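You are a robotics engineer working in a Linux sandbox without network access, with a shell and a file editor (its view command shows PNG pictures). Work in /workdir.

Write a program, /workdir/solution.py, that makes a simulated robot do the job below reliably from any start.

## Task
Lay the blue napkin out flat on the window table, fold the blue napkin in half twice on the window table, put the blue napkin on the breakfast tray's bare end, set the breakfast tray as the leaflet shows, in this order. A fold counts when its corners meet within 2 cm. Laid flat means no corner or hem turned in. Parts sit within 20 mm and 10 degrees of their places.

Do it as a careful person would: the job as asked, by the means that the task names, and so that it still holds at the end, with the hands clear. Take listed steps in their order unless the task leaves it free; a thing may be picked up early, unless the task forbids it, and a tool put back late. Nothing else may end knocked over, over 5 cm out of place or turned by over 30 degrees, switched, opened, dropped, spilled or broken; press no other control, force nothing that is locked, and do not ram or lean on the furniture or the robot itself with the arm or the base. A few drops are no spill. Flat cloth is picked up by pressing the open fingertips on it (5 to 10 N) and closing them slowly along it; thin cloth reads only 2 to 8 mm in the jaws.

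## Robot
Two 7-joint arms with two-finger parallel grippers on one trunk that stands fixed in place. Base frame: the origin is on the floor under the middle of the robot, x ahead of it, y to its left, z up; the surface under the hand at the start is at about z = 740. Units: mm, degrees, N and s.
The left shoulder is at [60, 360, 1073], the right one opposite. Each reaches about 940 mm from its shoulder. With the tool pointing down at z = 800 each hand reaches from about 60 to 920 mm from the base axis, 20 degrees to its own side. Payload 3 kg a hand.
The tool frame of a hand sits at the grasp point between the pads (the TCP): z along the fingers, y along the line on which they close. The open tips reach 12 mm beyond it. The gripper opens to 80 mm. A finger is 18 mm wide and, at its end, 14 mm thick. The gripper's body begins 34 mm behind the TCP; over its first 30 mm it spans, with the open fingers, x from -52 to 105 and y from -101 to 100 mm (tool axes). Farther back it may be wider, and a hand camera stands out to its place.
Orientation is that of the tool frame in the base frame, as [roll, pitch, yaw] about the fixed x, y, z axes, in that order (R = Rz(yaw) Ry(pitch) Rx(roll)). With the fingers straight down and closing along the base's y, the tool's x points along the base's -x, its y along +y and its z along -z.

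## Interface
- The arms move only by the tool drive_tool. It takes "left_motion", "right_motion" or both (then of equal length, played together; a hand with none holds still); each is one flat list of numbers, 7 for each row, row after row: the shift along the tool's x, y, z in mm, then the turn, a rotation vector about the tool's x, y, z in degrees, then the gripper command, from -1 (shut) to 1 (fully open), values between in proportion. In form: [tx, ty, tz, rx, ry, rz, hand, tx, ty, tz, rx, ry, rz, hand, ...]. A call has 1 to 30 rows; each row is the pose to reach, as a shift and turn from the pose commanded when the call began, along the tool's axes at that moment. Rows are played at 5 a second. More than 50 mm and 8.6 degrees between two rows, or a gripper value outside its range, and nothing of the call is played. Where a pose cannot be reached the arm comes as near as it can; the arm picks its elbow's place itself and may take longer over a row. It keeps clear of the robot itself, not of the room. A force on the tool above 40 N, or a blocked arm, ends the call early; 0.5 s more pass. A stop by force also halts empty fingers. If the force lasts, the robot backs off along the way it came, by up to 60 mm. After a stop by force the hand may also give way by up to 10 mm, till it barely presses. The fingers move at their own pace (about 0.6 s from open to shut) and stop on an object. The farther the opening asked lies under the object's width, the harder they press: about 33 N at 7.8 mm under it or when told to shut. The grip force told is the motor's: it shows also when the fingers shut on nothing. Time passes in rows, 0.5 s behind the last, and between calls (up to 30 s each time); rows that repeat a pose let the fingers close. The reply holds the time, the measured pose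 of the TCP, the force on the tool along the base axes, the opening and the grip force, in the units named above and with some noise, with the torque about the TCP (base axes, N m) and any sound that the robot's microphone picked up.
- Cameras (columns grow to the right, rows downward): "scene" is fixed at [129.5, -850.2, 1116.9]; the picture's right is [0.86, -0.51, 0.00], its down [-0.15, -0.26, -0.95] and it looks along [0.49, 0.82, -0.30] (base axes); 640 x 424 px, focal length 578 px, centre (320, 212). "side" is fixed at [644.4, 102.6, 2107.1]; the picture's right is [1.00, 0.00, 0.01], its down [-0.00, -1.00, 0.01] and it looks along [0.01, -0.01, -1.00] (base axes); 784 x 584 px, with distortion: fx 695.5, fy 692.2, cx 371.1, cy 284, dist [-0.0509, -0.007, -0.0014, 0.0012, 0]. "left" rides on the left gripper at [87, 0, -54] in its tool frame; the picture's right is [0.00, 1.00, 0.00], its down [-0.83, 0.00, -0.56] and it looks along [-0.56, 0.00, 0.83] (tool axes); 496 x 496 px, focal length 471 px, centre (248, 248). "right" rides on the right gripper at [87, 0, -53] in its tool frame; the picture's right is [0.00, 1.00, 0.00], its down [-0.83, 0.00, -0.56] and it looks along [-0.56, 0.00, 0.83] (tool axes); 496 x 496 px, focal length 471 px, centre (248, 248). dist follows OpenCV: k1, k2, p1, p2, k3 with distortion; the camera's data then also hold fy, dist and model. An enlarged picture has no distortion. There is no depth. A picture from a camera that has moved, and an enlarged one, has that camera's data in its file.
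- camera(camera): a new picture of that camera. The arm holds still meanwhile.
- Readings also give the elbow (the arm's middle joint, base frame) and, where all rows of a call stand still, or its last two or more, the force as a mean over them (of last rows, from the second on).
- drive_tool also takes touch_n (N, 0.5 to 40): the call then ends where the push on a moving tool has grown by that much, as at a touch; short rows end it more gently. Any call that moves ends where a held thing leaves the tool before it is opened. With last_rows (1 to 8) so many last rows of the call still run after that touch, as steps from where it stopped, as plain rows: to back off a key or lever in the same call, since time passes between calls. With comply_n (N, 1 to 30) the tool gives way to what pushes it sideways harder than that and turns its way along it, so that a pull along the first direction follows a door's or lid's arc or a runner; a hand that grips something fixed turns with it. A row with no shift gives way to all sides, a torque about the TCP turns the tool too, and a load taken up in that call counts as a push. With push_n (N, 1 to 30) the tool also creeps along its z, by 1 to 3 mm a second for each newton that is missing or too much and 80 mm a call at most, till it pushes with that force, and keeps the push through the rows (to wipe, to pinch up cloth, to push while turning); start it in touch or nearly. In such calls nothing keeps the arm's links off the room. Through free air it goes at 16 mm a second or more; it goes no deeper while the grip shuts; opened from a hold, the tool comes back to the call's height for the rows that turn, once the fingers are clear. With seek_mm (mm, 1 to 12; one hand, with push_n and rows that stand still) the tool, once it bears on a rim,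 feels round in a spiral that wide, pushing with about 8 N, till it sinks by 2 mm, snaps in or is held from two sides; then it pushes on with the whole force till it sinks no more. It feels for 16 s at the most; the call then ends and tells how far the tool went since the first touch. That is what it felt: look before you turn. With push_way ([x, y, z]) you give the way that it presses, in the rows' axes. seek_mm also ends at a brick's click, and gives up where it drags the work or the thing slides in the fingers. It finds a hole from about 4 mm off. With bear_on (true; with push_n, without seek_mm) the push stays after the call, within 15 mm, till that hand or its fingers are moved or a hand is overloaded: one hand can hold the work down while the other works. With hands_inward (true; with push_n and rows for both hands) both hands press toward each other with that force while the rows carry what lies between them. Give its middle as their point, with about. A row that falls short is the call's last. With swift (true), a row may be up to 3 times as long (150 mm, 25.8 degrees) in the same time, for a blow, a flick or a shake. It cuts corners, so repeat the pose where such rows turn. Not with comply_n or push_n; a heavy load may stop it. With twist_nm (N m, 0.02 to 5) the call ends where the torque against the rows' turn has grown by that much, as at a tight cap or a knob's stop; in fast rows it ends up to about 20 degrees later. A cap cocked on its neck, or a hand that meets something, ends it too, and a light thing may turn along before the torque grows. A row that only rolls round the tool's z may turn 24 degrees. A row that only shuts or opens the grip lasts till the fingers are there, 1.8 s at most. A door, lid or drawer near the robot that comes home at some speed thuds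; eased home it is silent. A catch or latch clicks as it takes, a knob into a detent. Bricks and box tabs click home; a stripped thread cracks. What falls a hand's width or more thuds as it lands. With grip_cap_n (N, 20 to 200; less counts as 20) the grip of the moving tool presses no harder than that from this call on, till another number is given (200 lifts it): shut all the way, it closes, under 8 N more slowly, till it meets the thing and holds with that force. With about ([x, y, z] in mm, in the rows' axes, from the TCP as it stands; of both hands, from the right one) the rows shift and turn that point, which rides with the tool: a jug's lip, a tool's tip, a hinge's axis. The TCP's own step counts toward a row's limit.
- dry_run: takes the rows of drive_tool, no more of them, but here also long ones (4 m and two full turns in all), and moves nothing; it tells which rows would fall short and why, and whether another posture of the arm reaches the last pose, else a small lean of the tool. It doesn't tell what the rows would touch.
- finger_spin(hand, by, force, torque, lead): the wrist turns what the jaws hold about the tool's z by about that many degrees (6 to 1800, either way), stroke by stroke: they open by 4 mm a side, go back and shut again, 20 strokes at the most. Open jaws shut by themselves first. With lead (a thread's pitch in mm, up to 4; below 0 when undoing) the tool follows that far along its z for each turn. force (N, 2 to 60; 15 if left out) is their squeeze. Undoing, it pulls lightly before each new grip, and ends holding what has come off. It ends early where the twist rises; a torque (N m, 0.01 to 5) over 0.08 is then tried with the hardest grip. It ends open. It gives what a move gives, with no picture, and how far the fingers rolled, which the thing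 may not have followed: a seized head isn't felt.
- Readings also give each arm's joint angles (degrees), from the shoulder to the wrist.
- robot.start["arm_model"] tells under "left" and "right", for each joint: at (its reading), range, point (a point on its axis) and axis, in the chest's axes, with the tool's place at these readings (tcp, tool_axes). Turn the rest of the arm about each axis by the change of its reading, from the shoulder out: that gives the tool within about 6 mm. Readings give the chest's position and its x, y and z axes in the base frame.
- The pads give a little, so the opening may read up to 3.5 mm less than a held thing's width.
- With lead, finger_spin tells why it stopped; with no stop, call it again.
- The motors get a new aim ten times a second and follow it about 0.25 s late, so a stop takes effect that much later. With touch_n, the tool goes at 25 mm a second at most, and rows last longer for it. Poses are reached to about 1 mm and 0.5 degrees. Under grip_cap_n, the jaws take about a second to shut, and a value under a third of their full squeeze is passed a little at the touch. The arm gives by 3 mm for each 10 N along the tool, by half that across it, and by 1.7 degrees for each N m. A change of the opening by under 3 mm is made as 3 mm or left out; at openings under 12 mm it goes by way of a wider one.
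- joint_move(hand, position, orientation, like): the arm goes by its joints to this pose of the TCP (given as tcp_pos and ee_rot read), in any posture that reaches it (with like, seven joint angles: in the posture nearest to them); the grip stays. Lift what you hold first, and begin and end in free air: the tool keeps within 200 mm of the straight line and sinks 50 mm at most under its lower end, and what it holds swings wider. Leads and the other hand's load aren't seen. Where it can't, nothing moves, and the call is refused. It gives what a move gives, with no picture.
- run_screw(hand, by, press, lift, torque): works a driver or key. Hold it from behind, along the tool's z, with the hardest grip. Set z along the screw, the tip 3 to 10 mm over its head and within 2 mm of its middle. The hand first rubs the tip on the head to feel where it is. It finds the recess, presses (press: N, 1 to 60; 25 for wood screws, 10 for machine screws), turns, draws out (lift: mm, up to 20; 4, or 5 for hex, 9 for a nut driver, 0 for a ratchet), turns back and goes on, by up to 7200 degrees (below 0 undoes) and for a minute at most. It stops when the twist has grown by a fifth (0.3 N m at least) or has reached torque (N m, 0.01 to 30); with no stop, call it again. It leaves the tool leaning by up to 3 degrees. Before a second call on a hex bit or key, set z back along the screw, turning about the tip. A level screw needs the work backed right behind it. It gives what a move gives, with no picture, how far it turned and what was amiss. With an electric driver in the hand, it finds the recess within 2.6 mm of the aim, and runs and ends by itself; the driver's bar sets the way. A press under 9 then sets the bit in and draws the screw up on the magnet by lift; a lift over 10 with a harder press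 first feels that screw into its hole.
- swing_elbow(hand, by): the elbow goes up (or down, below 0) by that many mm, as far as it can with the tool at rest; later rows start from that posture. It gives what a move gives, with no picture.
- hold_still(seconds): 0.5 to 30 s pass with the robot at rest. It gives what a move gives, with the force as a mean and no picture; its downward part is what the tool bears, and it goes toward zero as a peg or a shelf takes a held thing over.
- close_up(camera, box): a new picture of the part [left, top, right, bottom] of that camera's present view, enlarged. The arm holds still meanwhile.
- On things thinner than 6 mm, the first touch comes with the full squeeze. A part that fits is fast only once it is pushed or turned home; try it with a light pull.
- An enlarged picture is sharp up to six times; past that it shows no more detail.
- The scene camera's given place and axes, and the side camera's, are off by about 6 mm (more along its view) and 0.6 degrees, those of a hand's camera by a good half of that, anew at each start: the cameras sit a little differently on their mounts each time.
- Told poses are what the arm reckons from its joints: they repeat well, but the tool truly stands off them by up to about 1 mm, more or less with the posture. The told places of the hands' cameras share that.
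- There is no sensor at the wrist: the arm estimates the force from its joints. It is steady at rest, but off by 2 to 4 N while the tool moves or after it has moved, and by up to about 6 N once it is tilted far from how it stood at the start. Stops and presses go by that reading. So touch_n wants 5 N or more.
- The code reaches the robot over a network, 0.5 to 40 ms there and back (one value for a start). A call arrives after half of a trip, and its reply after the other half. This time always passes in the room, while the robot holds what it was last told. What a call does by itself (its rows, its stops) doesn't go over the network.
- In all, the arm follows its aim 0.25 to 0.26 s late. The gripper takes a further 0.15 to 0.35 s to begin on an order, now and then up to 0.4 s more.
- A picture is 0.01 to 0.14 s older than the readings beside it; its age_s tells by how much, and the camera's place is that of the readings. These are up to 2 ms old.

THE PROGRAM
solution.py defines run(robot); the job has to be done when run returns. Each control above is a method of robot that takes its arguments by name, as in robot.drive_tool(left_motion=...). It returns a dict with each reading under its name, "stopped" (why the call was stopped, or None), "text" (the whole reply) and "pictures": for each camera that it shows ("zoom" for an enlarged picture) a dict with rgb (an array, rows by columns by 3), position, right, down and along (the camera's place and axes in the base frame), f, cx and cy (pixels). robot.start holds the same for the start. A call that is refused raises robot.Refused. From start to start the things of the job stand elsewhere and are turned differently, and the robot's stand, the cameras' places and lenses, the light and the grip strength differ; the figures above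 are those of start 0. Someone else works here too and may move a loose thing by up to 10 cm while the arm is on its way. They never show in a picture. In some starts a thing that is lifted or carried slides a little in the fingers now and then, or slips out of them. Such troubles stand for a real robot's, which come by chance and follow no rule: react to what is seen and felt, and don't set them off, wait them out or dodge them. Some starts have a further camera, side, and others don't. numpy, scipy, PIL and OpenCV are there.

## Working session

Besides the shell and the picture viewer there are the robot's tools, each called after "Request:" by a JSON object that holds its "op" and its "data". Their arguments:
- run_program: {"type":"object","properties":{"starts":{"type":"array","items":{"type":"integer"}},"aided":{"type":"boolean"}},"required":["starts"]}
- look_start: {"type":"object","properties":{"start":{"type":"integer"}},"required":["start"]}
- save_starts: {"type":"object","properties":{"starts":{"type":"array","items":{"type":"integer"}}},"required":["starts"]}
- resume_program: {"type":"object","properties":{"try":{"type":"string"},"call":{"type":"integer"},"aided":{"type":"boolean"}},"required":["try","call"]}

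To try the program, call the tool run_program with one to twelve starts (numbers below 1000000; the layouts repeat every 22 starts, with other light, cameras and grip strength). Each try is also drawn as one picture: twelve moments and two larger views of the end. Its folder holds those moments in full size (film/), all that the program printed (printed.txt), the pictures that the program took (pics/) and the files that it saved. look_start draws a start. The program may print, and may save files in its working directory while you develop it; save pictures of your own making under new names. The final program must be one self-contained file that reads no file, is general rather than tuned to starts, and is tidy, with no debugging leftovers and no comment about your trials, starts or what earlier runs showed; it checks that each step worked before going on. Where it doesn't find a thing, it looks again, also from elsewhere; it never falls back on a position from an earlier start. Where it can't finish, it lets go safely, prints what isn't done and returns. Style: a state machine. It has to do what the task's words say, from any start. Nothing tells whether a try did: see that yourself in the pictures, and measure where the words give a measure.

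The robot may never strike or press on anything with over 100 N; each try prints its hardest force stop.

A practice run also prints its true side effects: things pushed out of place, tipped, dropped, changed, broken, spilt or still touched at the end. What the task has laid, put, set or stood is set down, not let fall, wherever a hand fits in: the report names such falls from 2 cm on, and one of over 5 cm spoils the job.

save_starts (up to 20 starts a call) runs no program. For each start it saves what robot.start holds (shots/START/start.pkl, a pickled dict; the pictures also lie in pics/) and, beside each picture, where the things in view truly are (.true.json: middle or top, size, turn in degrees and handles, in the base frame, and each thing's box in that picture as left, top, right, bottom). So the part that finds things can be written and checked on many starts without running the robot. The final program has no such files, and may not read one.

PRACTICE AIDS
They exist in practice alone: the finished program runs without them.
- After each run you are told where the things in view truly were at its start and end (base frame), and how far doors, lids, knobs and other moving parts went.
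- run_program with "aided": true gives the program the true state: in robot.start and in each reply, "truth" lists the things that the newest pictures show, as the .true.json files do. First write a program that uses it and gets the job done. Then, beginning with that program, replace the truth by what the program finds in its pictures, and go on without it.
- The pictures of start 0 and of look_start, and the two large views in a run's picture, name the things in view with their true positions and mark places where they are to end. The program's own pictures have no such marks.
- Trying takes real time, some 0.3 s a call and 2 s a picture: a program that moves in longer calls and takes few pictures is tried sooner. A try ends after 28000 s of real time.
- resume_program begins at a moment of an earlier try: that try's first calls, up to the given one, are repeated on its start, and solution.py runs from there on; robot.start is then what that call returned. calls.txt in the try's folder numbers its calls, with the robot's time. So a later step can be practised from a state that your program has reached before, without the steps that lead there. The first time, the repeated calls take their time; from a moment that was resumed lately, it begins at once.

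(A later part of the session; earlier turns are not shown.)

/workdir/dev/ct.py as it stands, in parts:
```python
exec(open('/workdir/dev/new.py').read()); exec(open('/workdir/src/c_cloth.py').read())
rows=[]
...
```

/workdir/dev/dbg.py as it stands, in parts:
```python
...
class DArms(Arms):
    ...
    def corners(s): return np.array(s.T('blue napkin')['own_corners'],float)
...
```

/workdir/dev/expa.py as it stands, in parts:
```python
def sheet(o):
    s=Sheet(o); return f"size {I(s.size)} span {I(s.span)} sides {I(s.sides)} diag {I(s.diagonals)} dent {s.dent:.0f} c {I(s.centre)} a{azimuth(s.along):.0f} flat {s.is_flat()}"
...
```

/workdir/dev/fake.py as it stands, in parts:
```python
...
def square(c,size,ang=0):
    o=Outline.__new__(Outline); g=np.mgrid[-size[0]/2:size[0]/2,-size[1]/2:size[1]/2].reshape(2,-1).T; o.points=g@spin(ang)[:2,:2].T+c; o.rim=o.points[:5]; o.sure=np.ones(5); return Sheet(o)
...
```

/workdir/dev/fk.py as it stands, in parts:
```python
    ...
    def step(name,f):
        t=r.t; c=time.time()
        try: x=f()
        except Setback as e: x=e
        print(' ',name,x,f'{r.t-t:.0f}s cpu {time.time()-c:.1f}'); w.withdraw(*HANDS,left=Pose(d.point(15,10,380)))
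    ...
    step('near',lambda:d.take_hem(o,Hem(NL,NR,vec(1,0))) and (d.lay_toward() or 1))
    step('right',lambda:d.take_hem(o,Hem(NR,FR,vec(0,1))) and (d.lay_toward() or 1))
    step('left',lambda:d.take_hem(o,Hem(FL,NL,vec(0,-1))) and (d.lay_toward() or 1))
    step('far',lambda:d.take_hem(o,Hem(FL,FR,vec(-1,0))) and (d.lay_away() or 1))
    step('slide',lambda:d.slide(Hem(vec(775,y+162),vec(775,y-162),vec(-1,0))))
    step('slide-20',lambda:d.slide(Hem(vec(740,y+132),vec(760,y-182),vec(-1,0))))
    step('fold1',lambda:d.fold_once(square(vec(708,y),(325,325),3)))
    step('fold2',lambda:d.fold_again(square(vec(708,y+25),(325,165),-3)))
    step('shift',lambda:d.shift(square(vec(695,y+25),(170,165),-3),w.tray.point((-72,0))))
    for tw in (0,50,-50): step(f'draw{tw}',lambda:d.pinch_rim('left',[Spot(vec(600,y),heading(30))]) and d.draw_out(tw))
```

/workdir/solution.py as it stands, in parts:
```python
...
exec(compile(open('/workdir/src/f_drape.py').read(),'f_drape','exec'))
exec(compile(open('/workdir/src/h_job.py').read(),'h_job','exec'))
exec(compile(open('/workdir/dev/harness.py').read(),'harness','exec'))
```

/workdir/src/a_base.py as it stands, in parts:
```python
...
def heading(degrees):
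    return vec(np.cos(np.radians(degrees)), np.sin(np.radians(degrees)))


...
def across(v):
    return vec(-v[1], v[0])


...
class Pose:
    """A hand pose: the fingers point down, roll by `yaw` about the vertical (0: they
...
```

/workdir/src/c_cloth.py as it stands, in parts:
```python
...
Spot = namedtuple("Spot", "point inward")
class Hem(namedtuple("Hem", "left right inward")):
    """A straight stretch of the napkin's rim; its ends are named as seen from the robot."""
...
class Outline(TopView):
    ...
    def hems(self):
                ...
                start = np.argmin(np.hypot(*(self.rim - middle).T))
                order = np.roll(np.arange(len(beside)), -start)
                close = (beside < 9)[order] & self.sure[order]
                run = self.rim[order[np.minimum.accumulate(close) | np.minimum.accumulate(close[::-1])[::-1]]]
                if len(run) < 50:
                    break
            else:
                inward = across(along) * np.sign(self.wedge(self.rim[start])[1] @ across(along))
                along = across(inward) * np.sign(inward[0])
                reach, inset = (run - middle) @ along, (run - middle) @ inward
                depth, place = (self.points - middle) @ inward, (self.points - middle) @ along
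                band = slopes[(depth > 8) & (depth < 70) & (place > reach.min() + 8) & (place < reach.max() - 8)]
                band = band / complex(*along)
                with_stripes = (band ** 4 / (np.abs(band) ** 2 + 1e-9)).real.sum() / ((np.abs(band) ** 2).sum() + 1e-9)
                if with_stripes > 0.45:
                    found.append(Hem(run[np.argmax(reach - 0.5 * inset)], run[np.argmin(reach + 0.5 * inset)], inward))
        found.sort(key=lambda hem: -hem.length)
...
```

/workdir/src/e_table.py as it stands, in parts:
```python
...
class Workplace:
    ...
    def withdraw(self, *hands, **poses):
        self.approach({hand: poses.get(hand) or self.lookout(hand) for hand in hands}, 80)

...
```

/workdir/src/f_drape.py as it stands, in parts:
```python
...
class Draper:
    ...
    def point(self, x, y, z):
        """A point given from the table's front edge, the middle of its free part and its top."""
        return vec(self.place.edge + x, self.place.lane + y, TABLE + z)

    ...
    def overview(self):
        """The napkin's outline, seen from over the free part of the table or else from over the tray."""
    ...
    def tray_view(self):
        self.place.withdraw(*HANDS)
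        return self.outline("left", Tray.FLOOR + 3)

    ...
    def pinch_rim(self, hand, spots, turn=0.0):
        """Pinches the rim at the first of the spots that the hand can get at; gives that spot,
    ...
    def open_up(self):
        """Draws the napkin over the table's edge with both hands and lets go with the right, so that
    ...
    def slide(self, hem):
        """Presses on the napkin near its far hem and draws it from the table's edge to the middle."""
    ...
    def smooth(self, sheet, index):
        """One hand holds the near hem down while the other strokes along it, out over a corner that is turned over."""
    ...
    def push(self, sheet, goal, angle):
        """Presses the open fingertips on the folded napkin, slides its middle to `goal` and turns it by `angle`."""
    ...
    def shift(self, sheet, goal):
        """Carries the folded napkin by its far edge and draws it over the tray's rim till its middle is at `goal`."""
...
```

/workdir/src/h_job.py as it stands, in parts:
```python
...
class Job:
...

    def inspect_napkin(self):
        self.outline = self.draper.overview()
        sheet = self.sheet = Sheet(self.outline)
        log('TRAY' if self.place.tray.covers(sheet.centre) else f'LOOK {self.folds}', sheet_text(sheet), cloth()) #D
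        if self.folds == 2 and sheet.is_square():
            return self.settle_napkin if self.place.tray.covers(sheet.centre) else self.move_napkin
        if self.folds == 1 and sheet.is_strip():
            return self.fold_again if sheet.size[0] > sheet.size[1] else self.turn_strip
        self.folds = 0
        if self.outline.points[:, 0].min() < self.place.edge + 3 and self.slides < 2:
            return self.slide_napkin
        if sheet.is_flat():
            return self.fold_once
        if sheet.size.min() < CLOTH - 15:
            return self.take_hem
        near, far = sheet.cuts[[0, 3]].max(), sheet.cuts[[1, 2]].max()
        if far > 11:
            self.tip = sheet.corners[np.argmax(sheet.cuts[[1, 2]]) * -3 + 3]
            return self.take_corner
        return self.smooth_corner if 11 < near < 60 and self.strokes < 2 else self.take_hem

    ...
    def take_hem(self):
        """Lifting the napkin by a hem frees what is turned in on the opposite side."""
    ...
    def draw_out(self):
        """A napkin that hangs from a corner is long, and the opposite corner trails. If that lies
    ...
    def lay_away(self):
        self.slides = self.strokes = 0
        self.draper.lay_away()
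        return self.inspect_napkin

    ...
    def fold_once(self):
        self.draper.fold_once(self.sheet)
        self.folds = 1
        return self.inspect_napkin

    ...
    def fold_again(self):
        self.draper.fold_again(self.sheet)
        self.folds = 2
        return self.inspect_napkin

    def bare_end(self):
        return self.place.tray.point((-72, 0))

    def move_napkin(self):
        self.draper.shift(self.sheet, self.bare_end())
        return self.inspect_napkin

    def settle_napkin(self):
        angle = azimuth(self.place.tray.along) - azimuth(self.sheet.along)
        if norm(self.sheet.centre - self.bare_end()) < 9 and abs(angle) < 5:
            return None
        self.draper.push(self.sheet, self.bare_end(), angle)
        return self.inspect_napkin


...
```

```bash
cd /workdir && python - <<'E'
s=open('src/c_cloth.py').read()
s=s.replace("along = across(inward) * np.sign(inward[0])","along = across(inward) * (1 if inward[0] > 0 else -1)")
open('src/c_cloth.py','w').write(s)
s=open('src/h_job.py').read()
s=s.replace("""    def inspect_napkin(self):
        self.outline = self.draper.overview()
""","""    def inspect_napkin(self):
        self.outline = self.draper.overview()
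        return self.judge_napkin

    def inspect_tray(self):
        self.outline = self.draper.tray_view()
        return self.judge_napkin

    def judge_napkin(self):
""")
s=s.replace("""        self.draper.shift(self.sheet, self.bare_end())
        return self.inspect_napkin""","""        self.draper.shift(self.sheet, self.bare_end())
        return self.inspect_tray""").replace("""        self.draper.push(self.sheet, self.bare_end(), angle)
        return self.inspect_napkin""","""        self.draper.push(self.sheet, self.bare_end(), angle)
        return self.inspect_tray""")
s=s.replace("self.tip = sheet.corners[np.argmax(sheet.cuts[[1, 2]]) * -3 + 3]","self.tip = sheet.corners[3 if sheet.cuts[1] > sheet.cuts[2] else 0]")
open('src/h_job.py','w').write(s)
s=open('dev/fk.py').read()
i=s.index("    step('right'")
s=s[:i]+'''    step('far',lambda:d.take_hem(o,Hem(FL,FR,vec(-1,0))) and (d.lay_away() or 1))
    step('slide',lambda:d.slide(Hem(vec(775,y+162),vec(775,y-162),vec(-1,0))))
    for i in (0,3):
        s=square(vec(703,y),(325,325),2); s.cuts[i]=36; step(f'smooth{i}',lambda:d.smooth(s,i))
    step('fold1',lambda:d.fold_once(square(vec(708,y),(325,325),3)))
    step('turn',lambda:d.push(square(vec(708,y),(165,325),3),d.point(180,0,0)[:2],87))
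    step('fold2',lambda:d.fold_again(square(vec(708,y),(325,165),-3)))
    step('shift',lambda:d.shift(square(vec(665,y),(170,165),-3),w.tray.point((-72,0))))
    step('settle',lambda:d.push(square(w.tray.point((-85,0)),(170,165),-3),w.tray.point((-72,0)),3))
    for tw in (0,65,-55): step(f'draw{tw}',lambda:d.pinch_rim('left',[Spot(vec(600,y),heading(30))]) and d.draw_out(tw))
    def chain():
        d.pinch_rim('left',[Spot(vec(600,y),heading(30))]); d.draw_out(0); w.withdraw("right", right=Pose(d.point(15, -30, 360))); d.draw_out(65);  w.withdraw("right", right=Pose(d.point(15, -30, 360)))
        d.pinch_rim('right',[Spot(vec(715,y-10),heading(175))],45); d.open_up()
    step('chain',chain)
'''
open('dev/fk.py','w').write(s)
E
python dev/fk.py 2 8 0 4 | grep -v "middles\|slide \[" | cut -c1-170
```

```text
start 2 -50.0 -42.5
  init 0 0s cpu 0.0
  near 1 27s cpu 0.2
  far False 0s cpu 0.1
  slide None 8s cpu 1.0
  smooth0 None 12s cpu 0.1
  smooth3 None 12s cpu 0.1
  fold1 None 18s cpu 0.1
  turn None 12s cpu 0.1
  fold2 None 17s cpu 0.1
  shift None 19s cpu 0.1
  settle None 8s cpu 0.1
  draw0 None 16s cpu 0.0
  draw65 None 16s cpu 0.0
  draw-55 None 17s cpu 0.0
  chain None 49s cpu 0.1
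start 8 50.0 57.5
  init 0 0s cpu 0.0
  near 1 27s cpu 0.2
  far False 0s cpu 0.1
  slide None 8s cpu 0.8
  smooth0 None 12s cpu 0.1
  smooth3 None 12s cpu 0.1
  fold1 None 18s cpu 0.1
  turn None 10s cpu 0.1
  fold2 None 17s cpu 0.1
  shift None 19s cpu 0.1
  settle None 8s cpu 0.1
  draw0 None 16s cpu 0.0
  draw65 None 16s cpu 0.0
  draw-55 None 17s cpu 0.0
  chain None 49s cpu 0.1
start 0 100.0 117.5
  init 0 0s cpu 0.0
  near 1 27s cpu 0.2
  far False 0s cpu 0.1
  slide None 8s cpu 0.8
  smooth0 None 12s cpu 0.1
  smooth3 None 12s cpu 0.1
  fold1 None 18s cpu 0.1
  turn None 10s cpu 0.1
  fold2 None 17s cpu 0.1
  shift None 19s cpu 0.1
  settle None 8s cpu 0.1
  draw0 None 16s cpu 0.1
  draw65 None 16s cpu 0.1
  draw-55 None 17s cpu 0.1
  chain None 50s cpu 0.1
start 4 150.0 161.5
  init 0 0s cpu 0.0
  near 1 27s cpu 0.2
  far False 0s cpu 0.1
  slide None 12s cpu 0.8
  smooth0 None 12s cpu 0.1
  smooth3 None 12s cpu 0.1
  fold1 None 18s cpu 0.1
  turn None 10s cpu 0.1
  fold2 None 17s cpu 0.1
  shift None 19s cpu 0.1
  settle None 8s cpu 0.1
  draw0 None 16s cpu 0.0
  draw65 None 16s cpu 0.0
  draw-55 None 17s cpu 0.0
  chain None 50s cpu 0.1
```

Request:
{"op": "run_program", "data": {"starts": [12,13,14,15,16,17,18,19,20,21,22,25], "aided": true}}

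```text
start 12: the program ran to its end; ended at 303 s after 150 calls; force stops 0; side effects: none; picture: runs/024_start12/film.png
truly, at the start (base frame, mm): blue napkin middle [743.0, 76.0, 761.0], its own corners [[742.0, 99.0, 741.0], [833.0, 126.0, 750.0], [690.0, 36.0, 741.0], [637.0, 81.0, 745.0]], 19% lying open; window table top [925.0, 50.0, 740.0], turned -90.0 degrees; breakfast tray's bare end top [673.0, 375.0, 747.0], turned -90.0 degrees; coffee bowl middle [765.0, -225.0, 782.0], turned -90.0 degrees; egg cup middle [845.0, -383.0, 761.0], turned -50.0 degrees; butter pot middle [572.0, -167.0, 767.0], turned -28.0 degrees; boiled egg middle [715.0, -320.0, 780.0], turned -90.0 degrees; butter pot lid middle [626.0, -289.0, 767.0], turned 85.0 degrees; breakfast tray middle [745.0, 375.0, 750.0], turned -90.0 degrees
truly, at the end (base frame, mm): blue napkin middle [671.0, 376.0, 752.0], its own corners [[586.0, 302.0, 749.0], [608.0, 305.0, 753.0], [585.0, 303.0, 752.0], [592.0, 289.0, 750.0]], 25% lying open; window table top [925.0, 50.0, 740.0], turned -90.0 degrees; breakfast tray's bare end top [673.0, 375.0, 747.0], turned -90.0 degrees; coffee bowl middle [765.0, -225.0, 782.0], turned -90.0 degrees; egg cup middle [845.0, -383.0, 761.0], turned -50.0 degrees; butter pot middle [572.0, -167.0, 767.0], turned -28.0 degrees; boiled egg middle [715.0, -320.0, 780.0], turned -90.0 degrees; butter pot lid middle [626.0, -289.0, 767.0], turned 85.0 degrees; breakfast tray middle [745.0, 375.0, 750.0], turned -90.0 degrees; crockery board middle [710.0, -260.0, 751.0], turned -90.0 degrees

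start 13: the program ran to its end; ended at 270 s after 147 calls; force stops 0; side effects: none; picture: runs/024_start13/film.png
truly, at the start (base frame, mm): blue napkin middle [748.0, 146.0, 760.0], its own corners [[712.0, 177.0, 741.0], [801.0, 240.0, 742.0], [715.0, 94.0, 754.0], [677.0, 50.0, 750.0]], 20% lying open; window table top [925.0, 150.0, 740.0], turned -90.0 degrees; breakfast tray's bare end top [673.0, 475.0, 747.0], turned -90.0 degrees; coffee bowl middle [765.0, -125.0, 782.0], turned -90.0 degrees; egg cup middle [781.0, -317.0, 761.0], turned 28.0 degrees; butter pot middle [560.0, -155.0, 760.0], turned -169.0 degrees; boiled egg middle [715.0, -220.0, 780.0], turned -90.0 degrees; butter pot lid middle [648.0, -133.0, 767.0], turned -157.0 degrees; crockery board middle [710.0, -160.0, 751.0], turned -90.0 degrees; breakfast tray middle [745.0, 475.0, 750.0], turned -90.0 degrees
truly, at the end (base frame, mm): blue napkin middle [772.0, 259.0, 748.0], its own corners [[935.0, 231.0, 746.0], [857.0, 304.0, 742.0], [666.0, 179.0, 741.0], [661.0, 194.0, 743.0]], 33% lying open; window table top [925.0, 150.0, 740.0], turned -90.0 degrees; breakfast tray's bare end top [673.0, 475.0, 747.0], turned -90.0 degrees; coffee bowl middle [765.0, -125.0, 782.0], turned -90.0 degrees; egg cup middle [781.0, -317.0, 761.0], turned 28.0 degrees; butter pot middle [560.0, -155.0, 760.0], turned -169.0 degrees; boiled egg middle [715.0, -220.0, 780.0], turned -90.0 degrees; butter pot lid middle [648.0, -133.0, 767.0], turned -157.0 degrees; crockery board middle [710.0, -160.0, 751.0], turned -90.0 degrees

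start 14: the program ran to its end; ended at 289 s after 151 calls; force stops 0; side effects: none; picture: runs/024_start14/film.png
truly, at the start (base frame, mm): blue napkin middle [774.0, 54.0, 759.0], its own corners [[782.0, 84.0, 741.0], [830.0, 149.0, 749.0], [733.0, 0.0, 752.0], [704.0, -36.0, 749.0]], 17% lying open; window table top [925.0, 50.0, 740.0], turned -90.0 degrees; breakfast tray's bare end top [673.0, 375.0, 747.0], turned -90.0 degrees; coffee bowl middle [765.0, -225.0, 782.0], turned -90.0 degrees; egg cup middle [800.0, -378.0, 767.0], turned -107.0 degrees; butter pot middle [707.0, -409.0, 760.0], turned 106.0 degrees; boiled egg middle [715.0, -320.0, 780.0], turned -90.0 degrees; butter pot lid middle [643.0, -258.0, 767.0], turned 80.0 degrees; crockery board middle [710.0, -260.0, 751.0], turned -90.0 degrees; breakfast tray middle [745.0, 375.0, 750.0], turned -90.0 degrees
truly, at the end (base frame, mm): blue napkin middle [725.0, 154.0, 747.0], its own corners [[824.0, 103.0, 741.0], [769.0, 44.0, 741.0], [527.0, 89.0, 741.0], [641.0, 191.0, 741.0]], 35% lying open; window table top [925.0, 50.0, 740.0], turned -90.0 degrees; breakfast tray's bare end top [673.0, 375.0, 747.0], turned -90.0 degrees; coffee bowl middle [765.0, -225.0, 782.0], turned -90.0 degrees; egg cup middle [800.0, -378.0, 767.0], turned -107.0 degrees; butter pot middle [707.0, -409.0, 760.0], turned 106.0 degrees; boiled egg middle [715.0, -320.0, 780.0], turned -90.0 degrees; butter pot lid middle [643.0, -258.0, 767.0], turned 80.0 degrees; crockery board middle [710.0, -260.0, 751.0], turned -90.0 degrees
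take_corner: the pinch has missed the napkin
take_corner: the pinch has missed the napkin
take_corner: the pinch has missed the napkin

start 15: the program ran to its end; ended at 288 s after 141 calls; force stops 0; side effects: none; picture: runs/024_start15/film.png
truly, at the start (base frame, mm): blue napkin middle [788.0, 131.0, 760.0], its own corners [[804.0, 164.0, 741.0], [862.0, 207.0, 746.0], [741.0, 88.0, 757.0], [693.0, 63.0, 757.0]], 20% lying open; window table top [925.0, 150.0, 740.0], turned -90.0 degrees; breakfast tray's bare end top [673.0, 475.0, 747.0], turned -90.0 degrees; coffee bowl middle [765.0, -125.0, 782.0], turned -90.0 degrees; egg cup middle [872.0, -201.0, 761.0], turned 88.0 degrees; butter pot middle [742.0, -315.0, 760.0], turned -137.0 degrees; boiled egg middle [715.0, -220.0, 780.0], turned -90.0 degrees; butter pot lid middle [626.0, -173.0, 767.0], turned -179.0 degrees; crockery board middle [710.0, -160.0, 751.0], turned -90.0 degrees; breakfast tray middle [745.0, 475.0, 750.0], turned -90.0 degrees
truly, at the end (base frame, mm): blue napkin middle [814.0, 164.0, 747.0], its own corners [[831.0, 181.0, 749.0], [888.0, 138.0, 741.0], [818.0, -30.0, 752.0], [693.0, 112.0, 741.0]], 39% lying open; window table top [925.0, 150.0, 740.0], turned -90.0 degrees; breakfast tray's bare end top [673.0, 475.0, 747.0], turned -90.0 degrees; coffee bowl middle [765.0, -125.0, 782.0], turned -90.0 degrees; egg cup middle [872.0, -201.0, 761.0], turned 88.0 degrees; butter pot middle [742.0, -315.0, 760.0], turned -137.0 degrees; boiled egg middle [715.0, -220.0, 780.0], turned -90.0 degrees; butter pot lid middle [626.0, -173.0, 767.0], turned -179.0 degrees; crockery board middle [710.0, -160.0, 751.0], turned -90.0 degrees
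take_neighbour: no place on the napkin's rim can be pinched

start 16: the program ran to its end; ended at 223 s after 114 calls; force stops 0; side effects: none; picture: runs/024_start16/film.png
truly, at the start (base frame, mm): blue napkin middle [752.0, 150.0, 760.0], its own corners [[763.0, 183.0, 741.0], [830.0, 225.0, 742.0], [713.0, 99.0, 755.0], [647.0, 91.0, 752.0]], 21% lying open; window table top [925.0, 150.0, 740.0], turned -90.0 degrees; breakfast tray's bare end top [673.0, 475.0, 747.0], turned -90.0 degrees; coffee bowl middle [771.0, -129.0, 782.0], turned -90.0 degrees; egg cup middle [597.0, -281.0, 767.0], turned 108.0 degrees; butter pot middle [590.0, -30.0, 760.0], turned 33.0 degrees; boiled egg middle [720.0, -224.0, 780.0], turned -90.0 degrees; butter pot lid middle [629.0, -188.0, 767.0], turned -145.0 degrees; crockery board middle [715.0, -164.0, 751.0], turned -90.0 degrees
truly, at the end (base frame, mm): blue napkin middle [660.0, 475.0, 752.0], its own corners [[566.0, 399.0, 764.0], [601.0, 396.0, 751.0], [600.0, 390.0, 750.0], [576.0, 398.0, 757.0]], 27% lying open; window table top [925.0, 150.0, 740.0], turned -90.0 degrees; breakfast tray's bare end top [673.0, 475.0, 747.0], turned -90.0 degrees; coffee bowl middle [771.0, -129.0, 782.0], turned -90.0 degrees; egg cup middle [597.0, -281.0, 767.0], turned 108.0 degrees; butter pot middle [590.0, -30.0, 760.0], turned 33.0 degrees; boiled egg middle [720.0, -224.0, 780.0], turned -90.0 degrees; butter pot lid middle [629.0, -188.0, 767.0], turned -145.0 degrees; breakfast tray middle [745.0, 475.0, 750.0], turned -90.0 degrees; crockery board middle [715.0, -164.0, 751.0], turned -90.0 degrees

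start 17: the program ran to its end; ended at 297 s after 150 calls; force stops 0; side effects: none; picture: runs/024_start17/film.png
truly, at the start (base frame, mm): blue napkin middle [724.0, 178.0, 759.0], its own corners [[720.0, 205.0, 741.0], [766.0, 282.0, 751.0], [693.0, 138.0, 753.0], [658.0, 84.0, 757.0]], 18% lying open; window table top [925.0, 150.0, 740.0], turned -90.0 degrees; breakfast tray's bare end top [673.0, 475.0, 747.0], turned -90.0 degrees; coffee bowl middle [765.0, -125.0, 782.0], turned -90.0 degrees; egg cup middle [814.0, -273.0, 769.0], turned -158.0 degrees; butter pot middle [571.0, -84.0, 766.0], turned -85.0 degrees; boiled egg middle [715.0, -220.0, 780.0], turned -90.0 degrees; butter pot lid middle [625.0, -229.0, 767.0], turned 86.0 degrees; breakfast tray middle [745.0, 475.0, 750.0], turned -90.0 degrees
truly, at the end (base frame, mm): blue napkin middle [665.0, 475.0, 752.0], its own corners [[598.0, 396.0, 748.0], [614.0, 401.0, 750.0], [581.0, 399.0, 748.0], [573.0, 403.0, 748.0]], 26% lying open; window table top [925.0, 150.0, 740.0], turned -90.0 degrees; breakfast tray's bare end top [673.0, 475.0, 747.0], turned -90.0 degrees; coffee bowl middle [765.0, -125.0, 782.0], turned -90.0 degrees; egg cup middle [814.0, -273.0, 769.0], turned -158.0 degrees; butter pot middle [571.0, -84.0, 766.0], turned -85.0 degrees; boiled egg middle [715.0, -220.0, 780.0], turned -90.0 degrees; butter pot lid middle [625.0, -229.0, 767.0], turned 86.0 degrees; breakfast tray middle [745.0, 475.0, 750.0], turned -90.0 degrees; crockery board middle [710.0, -160.0, 751.0], turned -90.0 degrees

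start 18: the program ran to its end; ended at 372 s after 182 calls; force stops 0; side effects: none; picture: runs/024_start18/film.png
truly, at the start (base frame, mm): blue napkin middle [712.0, 45.0, 757.0], its own corners [[698.0, 82.0, 742.0], [768.0, 139.0, 759.0], [676.0, -24.0, 741.0], [629.0, -14.0, 741.0]], 22% lying open; window table top [925.0, 50.0, 740.0], turned -90.0 degrees; breakfast tray's bare end top [673.0, 375.0, 747.0], turned -90.0 degrees; coffee bowl middle [765.0, -225.0, 782.0], turned -90.0 degrees; egg cup middle [794.0, -353.0, 773.0], turned 167.0 degrees; butter pot middle [642.0, -394.0, 760.0], turned 21.0 degrees; boiled egg middle [715.0, -320.0, 780.0], turned -90.0 degrees; butter pot lid middle [632.0, -305.0, 767.0], turned -90.0 degrees; crockery board middle [710.0, -260.0, 751.0], turned -90.0 degrees; breakfast tray middle [745.0, 375.0, 750.0], turned -90.0 degrees
truly, at the end (base frame, mm): blue napkin middle [693.0, 56.0, 743.0], its own corners [[531.0, -3.0, 742.0], [810.0, -54.0, 741.0], [813.0, -52.0, 747.0], [541.0, 3.0, 756.0]], 47% lying open; window table top [925.0, 50.0, 740.0], turned -90.0 degrees; breakfast tray's bare end top [673.0, 375.0, 747.0], turned -90.0 degrees; coffee bowl middle [765.0, -225.0, 782.0], turned -90.0 degrees; egg cup middle [794.0, -353.0, 773.0], turned 167.0 degrees; butter pot middle [642.0, -394.0, 760.0], turned 21.0 degrees; boiled egg middle [715.0, -320.0, 780.0], turned -90.0 degrees; butter pot lid middle [632.0, -305.0, 767.0], turned -90.0 degrees; crockery board middle [710.0, -260.0, 751.0], turned -90.0 degrees
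truly, parts that move: brown carton left bottom flap turns from 90 (shut) to 0 (open) degrees: 0 at the start, 0 to 0 on the way, 0 at the end; brown carton front bottom flap turns from 90 (shut) to 0 (open) degrees: 0 at the start, 0 to 0 on the way, 0 at the end; brown carton back bottom flap turns from 90 (shut) to 0 (open) degrees: 0 at the start, 0 to 0 on the way, 0 at the end

start 19: the program ran to its end; ended at 261 s after 130 calls; force stops 0; side effects: none; picture: runs/024_start19/film.png
truly, at the start (base frame, mm): blue napkin middle [749.0, 33.0, 759.0], its own corners [[738.0, 65.0, 741.0], [835.0, 109.0, 744.0], [734.0, -38.0, 741.0], [662.0, -30.0, 741.0]], 21% lying open; window table top [925.0, 50.0, 740.0], turned -90.0 degrees; breakfast tray's bare end top [673.0, 375.0, 747.0], turned -90.0 degrees; coffee bowl middle [765.0, -225.0, 782.0], turned -90.0 degrees; egg cup middle [552.0, -258.0, 761.0], turned -81.0 degrees; butter pot middle [592.0, -128.0, 760.0], turned 71.0 degrees; boiled egg middle [762.0, -334.0, 779.0], turned 167.0 degrees; butter pot lid middle [632.0, -305.0, 767.0], turned -90.0 degrees; crockery board middle [710.0, -260.0, 751.0], turned -90.0 degrees; breakfast tray middle [745.0, 375.0, 750.0], turned -90.0 degrees
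truly, at the end (base frame, mm): blue napkin middle [739.0, 183.0, 750.0], its own corners [[822.0, 98.0, 741.0], [786.0, 150.0, 741.0], [540.0, 120.0, 747.0], [757.0, 127.0, 741.0]], 26% lying open; window table top [925.0, 50.0, 740.0], turned -90.0 degrees; breakfast tray's bare end top [673.0, 375.0, 747.0], turned -90.0 degrees; coffee bowl middle [765.0, -225.0, 782.0], turned -90.0 degrees; egg cup middle [552.0, -258.0, 761.0], turned -81.0 degrees; butter pot middle [592.0, -128.0, 760.0], turned 71.0 degrees; boiled egg middle [762.0, -334.0, 779.0], turned 167.0 degrees; butter pot lid middle [632.0, -305.0, 767.0], turned -90.0 degrees; crockery board middle [710.0, -260.0, 751.0], turned -90.0 degrees
truly, parts that move: brown carton left bottom flap turns from 90 (shut) to 0 (open) degrees: 0 at the start, 0 to 0 on the way, 0 at the end; brown carton front bottom flap turns from 90 (shut) to 0 (open) degrees: 0 at the start, 0 to 0 on the way, 0 at the end; brown carton back bottom flap turns from 90 (shut) to 0 (open) degrees: 0 at the start, 0 to 0 on the way, 0 at the end; brown carton right bottom flap turns from 90 (shut) to 0 (open) degrees: -0 at the start, -0 to -0 on the way, -0 at the end

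start 20: the program ran to its end; ended at 235 s after 113 calls; force stops 0; side effects: none; picture: runs/024_start20/film.png
truly, at the start (base frame, mm): blue napkin middle [765.0, -26.0, 758.0], its own corners [[758.0, 8.0, 741.0], [855.0, 34.0, 743.0], [709.0, -93.0, 741.0], [655.0, -81.0, 754.0]], 21% lying open; window table top [925.0, -50.0, 740.0], turned -90.0 degrees; breakfast tray's bare end top [673.0, 275.0, 747.0], turned -90.0 degrees; coffee bowl middle [765.0, -325.0, 782.0], turned -90.0 degrees; egg cup middle [790.0, -515.0, 761.0], turned -173.0 degrees; butter pot middle [575.0, -247.0, 760.0], turned -71.0 degrees; boiled egg middle [715.0, -420.0, 780.0], turned -90.0 degrees; butter pot lid middle [632.0, -405.0, 767.0], turned -90.0 degrees; breakfast tray middle [745.0, 275.0, 750.0], turned -90.0 degrees; crockery board middle [710.0, -360.0, 751.0], turned -90.0 degrees; breakfast leaflet middle [1077.0, -12.0, 873.0], turned -87.0 degrees
truly, at the end (base frame, mm): blue napkin middle [665.0, 274.0, 752.0], its own corners [[578.0, 204.0, 750.0], [604.0, 194.0, 750.0], [599.0, 185.0, 748.0], [586.0, 194.0, 754.0]], 25% lying open; window table top [925.0, -50.0, 740.0], turned -90.0 degrees; breakfast tray's bare end top [673.0, 275.0, 747.0], turned -90.0 degrees; coffee bowl middle [765.0, -325.0, 782.0], turned -90.0 degrees; egg cup middle [790.0, -515.0, 761.0], turned -173.0 degrees; butter pot middle [575.0, -247.0, 760.0], turned -71.0 degrees; boiled egg middle [715.0, -420.0, 780.0], turned -90.0 degrees; butter pot lid middle [632.0, -405.0, 767.0], turned -90.0 degrees; breakfast tray middle [745.0, 275.0, 750.0], turned -90.0 degrees; crockery board middle [710.0, -360.0, 751.0], turned -90.0 degrees
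truly, parts that move: brown carton left bottom flap turns from 90 (shut) to 0 (open) degrees: 0 at the start, 0 to 0 on the way, 0 at the end; brown carton front bottom flap turns from 90 (shut) to 0 (open) degrees: 0 at the start, 0 to 0 on the way, 0 at the end; brown carton back bottom flap turns from 90 (shut) to 0 (open) degrees: 0 at the start, 0 to 0 on the way, 0 at the end; brown carton right bottom flap turns from 90 (shut) to 0 (open) degrees: -0 at the start, -0 to -0 on the way, -0 at the end

start 21: the program ran to its end; ended at 214 s after 96 calls; force stops 0; side effects: none; picture: runs/024_start21/film.png
truly, at the start (base frame, mm): blue napkin middle [741.0, 91.0, 758.0], its own corners [[763.0, 126.0, 741.0], [825.0, 158.0, 746.0], [693.0, 47.0, 755.0], [644.0, 24.0, 745.0]], 20% lying open; window table top [925.0, 100.0, 740.0], turned -90.0 degrees; breakfast tray's bare end top [673.0, 425.0, 747.0], turned -90.0 degrees; coffee bowl middle [765.0, -175.0, 782.0], turned -90.0 degrees; egg cup middle [806.0, -349.0, 761.0], turned -108.0 degrees; butter pot middle [546.0, -129.0, 760.0], turned 178.0 degrees; boiled egg middle [715.0, -270.0, 780.0], turned -90.0 degrees; butter pot lid middle [614.0, -237.0, 767.0], turned -34.0 degrees; crockery board middle [710.0, -210.0, 751.0], turned -90.0 degrees; breakfast tray middle [745.0, 425.0, 750.0], turned -90.0 degrees
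truly, at the end (base frame, mm): blue napkin middle [659.0, 426.0, 752.0], its own corners [[569.0, 369.0, 755.0], [612.0, 348.0, 759.0], [587.0, 340.0, 753.0], [562.0, 355.0, 764.0]], 27% lying open; window table top [925.0, 100.0, 740.0], turned -90.0 degrees; breakfast tray's bare end top [673.0, 425.0, 747.0], turned -90.0 degrees; coffee bowl middle [765.0, -175.0, 782.0], turned -90.0 degrees; egg cup middle [806.0, -349.0, 761.0], turned -108.0 degrees; butter pot middle [546.0, -129.0, 760.0], turned 178.0 degrees; boiled egg middle [715.0, -270.0, 780.0], turned -90.0 degrees; butter pot lid middle [614.0, -237.0, 767.0], turned -34.0 degrees; breakfast tray middle [745.0, 425.0, 750.0], turned -90.0 degrees; crockery board middle [710.0, -210.0, 751.0], turned -90.0 degrees

start 22: the program ran to its end; ended at 339 s after 165 calls; force stops 0; side effects: none; picture: runs/024_start22/film.png
truly, at the start (base frame, mm): blue napkin middle [757.0, 113.0, 761.0], its own corners [[747.0, 140.0, 741.0], [803.0, 209.0, 749.0], [728.0, 68.0, 749.0], [687.0, 24.0, 741.0]], 17% lying open; window table top [925.0, 100.0, 740.0], turned -90.0 degrees; breakfast tray's bare end top [673.0, 425.0, 747.0], turned -90.0 degrees; coffee bowl middle [762.0, -184.0, 782.0], turned -92.0 degrees; egg cup middle [777.0, -312.0, 773.0], turned -56.0 degrees; butter pot middle [586.0, -90.0, 760.0], turned 93.0 degrees; boiled egg middle [709.0, -278.0, 780.0], turned -92.0 degrees; butter pot lid middle [637.0, -249.0, 767.0], turned 59.0 degrees; crockery board middle [706.0, -217.0, 751.0], turned -92.0 degrees; breakfast tray middle [745.0, 425.0, 750.0], turned -90.0 degrees
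truly, at the end (base frame, mm): blue napkin middle [669.0, 421.0, 751.0], its own corners [[569.0, 347.0, 752.0], [622.0, 340.0, 752.0], [597.0, 348.0, 750.0], [584.0, 342.0, 749.0]], 27% lying open; window table top [925.0, 100.0, 740.0], turned -90.0 degrees; breakfast tray's bare end top [673.0, 425.0, 747.0], turned -90.0 degrees; coffee bowl middle [762.0, -184.0, 782.0], turned -92.0 degrees; egg cup middle [777.0, -312.0, 773.0], turned -56.0 degrees; butter pot middle [586.0, -90.0, 760.0], turned 93.0 degrees; boiled egg middle [709.0, -278.0, 780.0], turned -92.0 degrees; butter pot lid middle [637.0, -249.0, 767.0], turned 59.0 degrees; breakfast tray middle [745.0, 425.0, 750.0], turned -90.0 degrees; crockery board middle [706.0, -217.0, 751.0], turned -92.0 degrees

start 25: the program ran to its end; ended at 352 s after 179 calls; force stops 0; side effects: none; picture: runs/024_start25/film.png
truly, at the start (base frame, mm): blue napkin middle [755.0, 51.0, 759.0], its own corners [[747.0, 77.0, 741.0], [790.0, 158.0, 750.0], [720.0, -1.0, 754.0], [667.0, -19.0, 744.0]], 21% lying open; window table top [925.0, 50.0, 740.0], turned -90.0 degrees; breakfast tray's bare end top [673.0, 375.0, 747.0], turned -90.0 degrees; coffee bowl middle [765.0, -225.0, 782.0], turned -90.0 degrees; egg cup middle [709.0, -388.0, 761.0], turned -170.0 degrees; butter pot middle [791.0, -401.0, 760.0], turned 121.0 degrees; boiled egg middle [715.0, -320.0, 780.0], turned -90.0 degrees; butter pot lid middle [624.0, -277.0, 767.0], turned 116.0 degrees; crockery board middle [710.0, -260.0, 751.0], turned -90.0 degrees
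truly, at the end (base frame, mm): blue napkin middle [700.0, 60.0, 741.0], its own corners [[859.0, 174.0, 758.0], [864.0, -89.0, 741.0], [537.0, -108.0, 741.0], [584.0, 169.0, 745.0]], 89% lying open; window table top [925.0, 50.0, 740.0], turned -90.0 degrees; breakfast tray's bare end top [673.0, 375.0, 747.0], turned -90.0 degrees; coffee bowl middle [765.0, -225.0, 782.0], turned -90.0 degrees; egg cup middle [709.0, -388.0, 761.0], turned -170.0 degrees; butter pot middle [791.0, -401.0, 760.0], turned 121.0 degrees; boiled egg middle [715.0, -320.0, 780.0], turned -90.0 degrees; butter pot lid middle [624.0, -277.0, 767.0], turned 116.0 degrees; crockery board middle [710.0, -260.0, 751.0], turned -90.0 degrees
lay_toward: the napkin has slipped out
```

```bash
cd /workdir; python dev/sum.py 024
```

```text
12 |#12 12s L.19 d281/94/174 |#28 42s L.25 d387/89/195 side195 open.66 taut246 toward.86 |#64 115s L.84 slid.96 |#71 128s L.96[15,4,2,45] stroke |#80 144s L.97[11,4,2,-4] 327,180 325,3 taut277 toward.85 |#96 176s L.76 slid.99 |#103 189s L.99[4,4,3,6]FLAT |#114 219s F1g20,23(168x335/176x345) |#121 232s F1g20,24(333x165/344x170) |#132 262s F2g22(165x168/171x173) |#143 293s FTg23(163x168/175x174) |#150 303s FTg23(167x169/176x174)
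13 |#12 11s L.2 d283/143/67 |#28 40s L.32 d271/94/282 |#44 70s L.25 d310/89/123 |#60 99s L.27 d382/93/165 side135 open.53 taut258 toward.86 |#97 172s L.79 slid.95 |#104 185s L.95[7,5,-1,52] stroke |#113 201s L.98[5,4,1,-1]FLAT |#124 226s F1g11,21(169x332/178x341) |#131 239s F1g11,21(298x163/322x183) d295/90/157 |#147 270s L.33
14 |#12 10s L.17 d278/112/105 |#28 40s L.23 d315/79/109 |#44 72s L.29 miss SB:the pinch has missed |#51 82s L.29 d330/88/109 |#67 112s L.33 d314/76/97 |#83 144s L.25 miss SB:the pinch has missed |#90 155s L.25 d371/68/105 d370/73/92 d376/65/107 |#117 217s L.3 miss SB:the pinch has missed |#124 228s L.3 d390/60/117 d396/65/99 d392/67/103 |#151 289s L.35
15 |#12 11s L.2 d256/103/191 |#28 40s L.23 d259/78/96 |#44 81s L.21 d322/88/106 |#60 112s L.27 d311/99/205 |#76 140s L.35 d370/61/108 d368/67/229 d377/63/108 |#103 199s L.3 d364/69/109 d367/73/108 d367/70/104 side104 open.34 SB:no pl |#141 288s L.39
16 |#12 11s L.21 d303/93/167 |#28 41s L.26 d387/97/190 side130 open.6 taut268 toward.89 |#65 114s L.84 slid.99 |#74 136s L.99[3,0,2,2]FLAT |#85 160s F1g10,14(164x331/174x338) |#92 173s F1g10,13(330x164/335x172) |#103 199s F2g32(174x166/180x169) |#114 223s FTg38(169x161/179x169)
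17 |#12 11s L.18 d250/99/253 |#28 42s L.23 d275/121/270 |#44 71s L.26 d319/94/152 |#60 102s L.34 d390/90/225 side153 open.6 taut254 toward.93 |#96 176s L.85 slid.99 |#103 188s L.99[5,6,1,2]FLAT |#114 219s F1g5,15(166x330/170x338) |#121 232s F1g6,15(326x162/334x166) |#132 258s F2g32(176x161/188x174) |#143 288s FTg39(173x151/187x158) |#150 297s FTg41(181x153/191x158)
18 |#12 12s L.22 d348/78/106 |#28 42s L.33 d364/97/164 side164 open.62 taut242 toward.91 |#65 117s L.84 slid.97 |#72 130s L.97[5,4,1,36] stroke |#81 147s L.99[2,4,2,-1]FLAT |#92 176s F1g34,37(168x329/184x352) |#99 189s F1g29,36(307x167/334x187) |#110 218s F2g106(177x170/207x196) d358/77/100 d377/93/108 d380/99/201 side201 open.64 taut267 toward.84 |#157 320s L.75 slid.98 |#164 333s L.98[2,3,5,8]FLAT |#175 358s F1g7,18(153x327/163x338) |#182 372s F1g7,18(300x153/323x170)
19 |#12 10s L.21 d368/83/96 d378/72/223 side223 open.61 taut215 toward.75 |#53 96s L.75 slid.95 |#60 110s L.96[3,4,15,2] d393/54/107 d390/75/108 d385/62/130 |#87 168s L.31 d327/76/109 |#103 197s L.29 d376/57/104 d379/50/110 d377/59/100 |#130 261s L.26
20 |#12 12s L.21 d320/88/137 |#28 42s L.29 d385/96/189 side189 open.65 taut267 toward.9 |#65 116s L.82 slid.99 |#72 129s L.99[4,3,4,3]FLAT |#83 155s F1g5,11(164x328/174x334) |#91 171s F1g6,11(327x164/336x169) |#102 205s F2g11(160x165/166x169) |#113 234s FTg28(162x164/176x170)
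21 |#12 11s L.2 d355/85/201 side141 open.56 taut231 toward.81 |#49 88s L.76 slid.96 |#56 101s L.97[8,5,2,3]FLAT |#67 132s F1g21,21(172x328/183x335) |#74 145s F1g21,21(315x168/334x176) |#85 180s F2g47(176x172/190x188) |#96 214s FTg51(179x165/189x173)
22 |#12 11s L.17 d294/83/169 |#28 39s L.31 d374/95/178 side148 open.57 taut292 toward.86 |#67 123s L.81 slid.97 |#74 136s L.97[-1,38,2,3] d373/104/195 side165 open.66 taut261 toward.91 |#111 216s L.84 slid.99 |#118 230s L.99[6,-1,-1,7]FLAT |#129 255s F1g16,28(163x335/175x348) |#136 269s F1g16,28(336x162/346x168) |#147 299s F2g33(166x161/177x166) |#158 329s FTg47(174x163/182x166) |#165 339s FTg53(185x162/191x167)
25 |#12 11s L.21 d396/93/158 side158 open.67 SB: has slipped out |#45 82s L.38 d370/68/100 d363/93/149 side149 open.46 taut204 toward.59 |#86 170s L.56 209,176 taut274 away.88 |#110 207s L.9[4,15,-12,9] 311,-176 320,4 taut268 toward.9 |#126 241s L.8 slid.98 |#134 255s L.98[0,16,-3,7] d369/98/197 side197 open.61 taut270 toward.82 |#172 338s L.77 slid.89 |#179 352s L.89[0,14,3,22]
```

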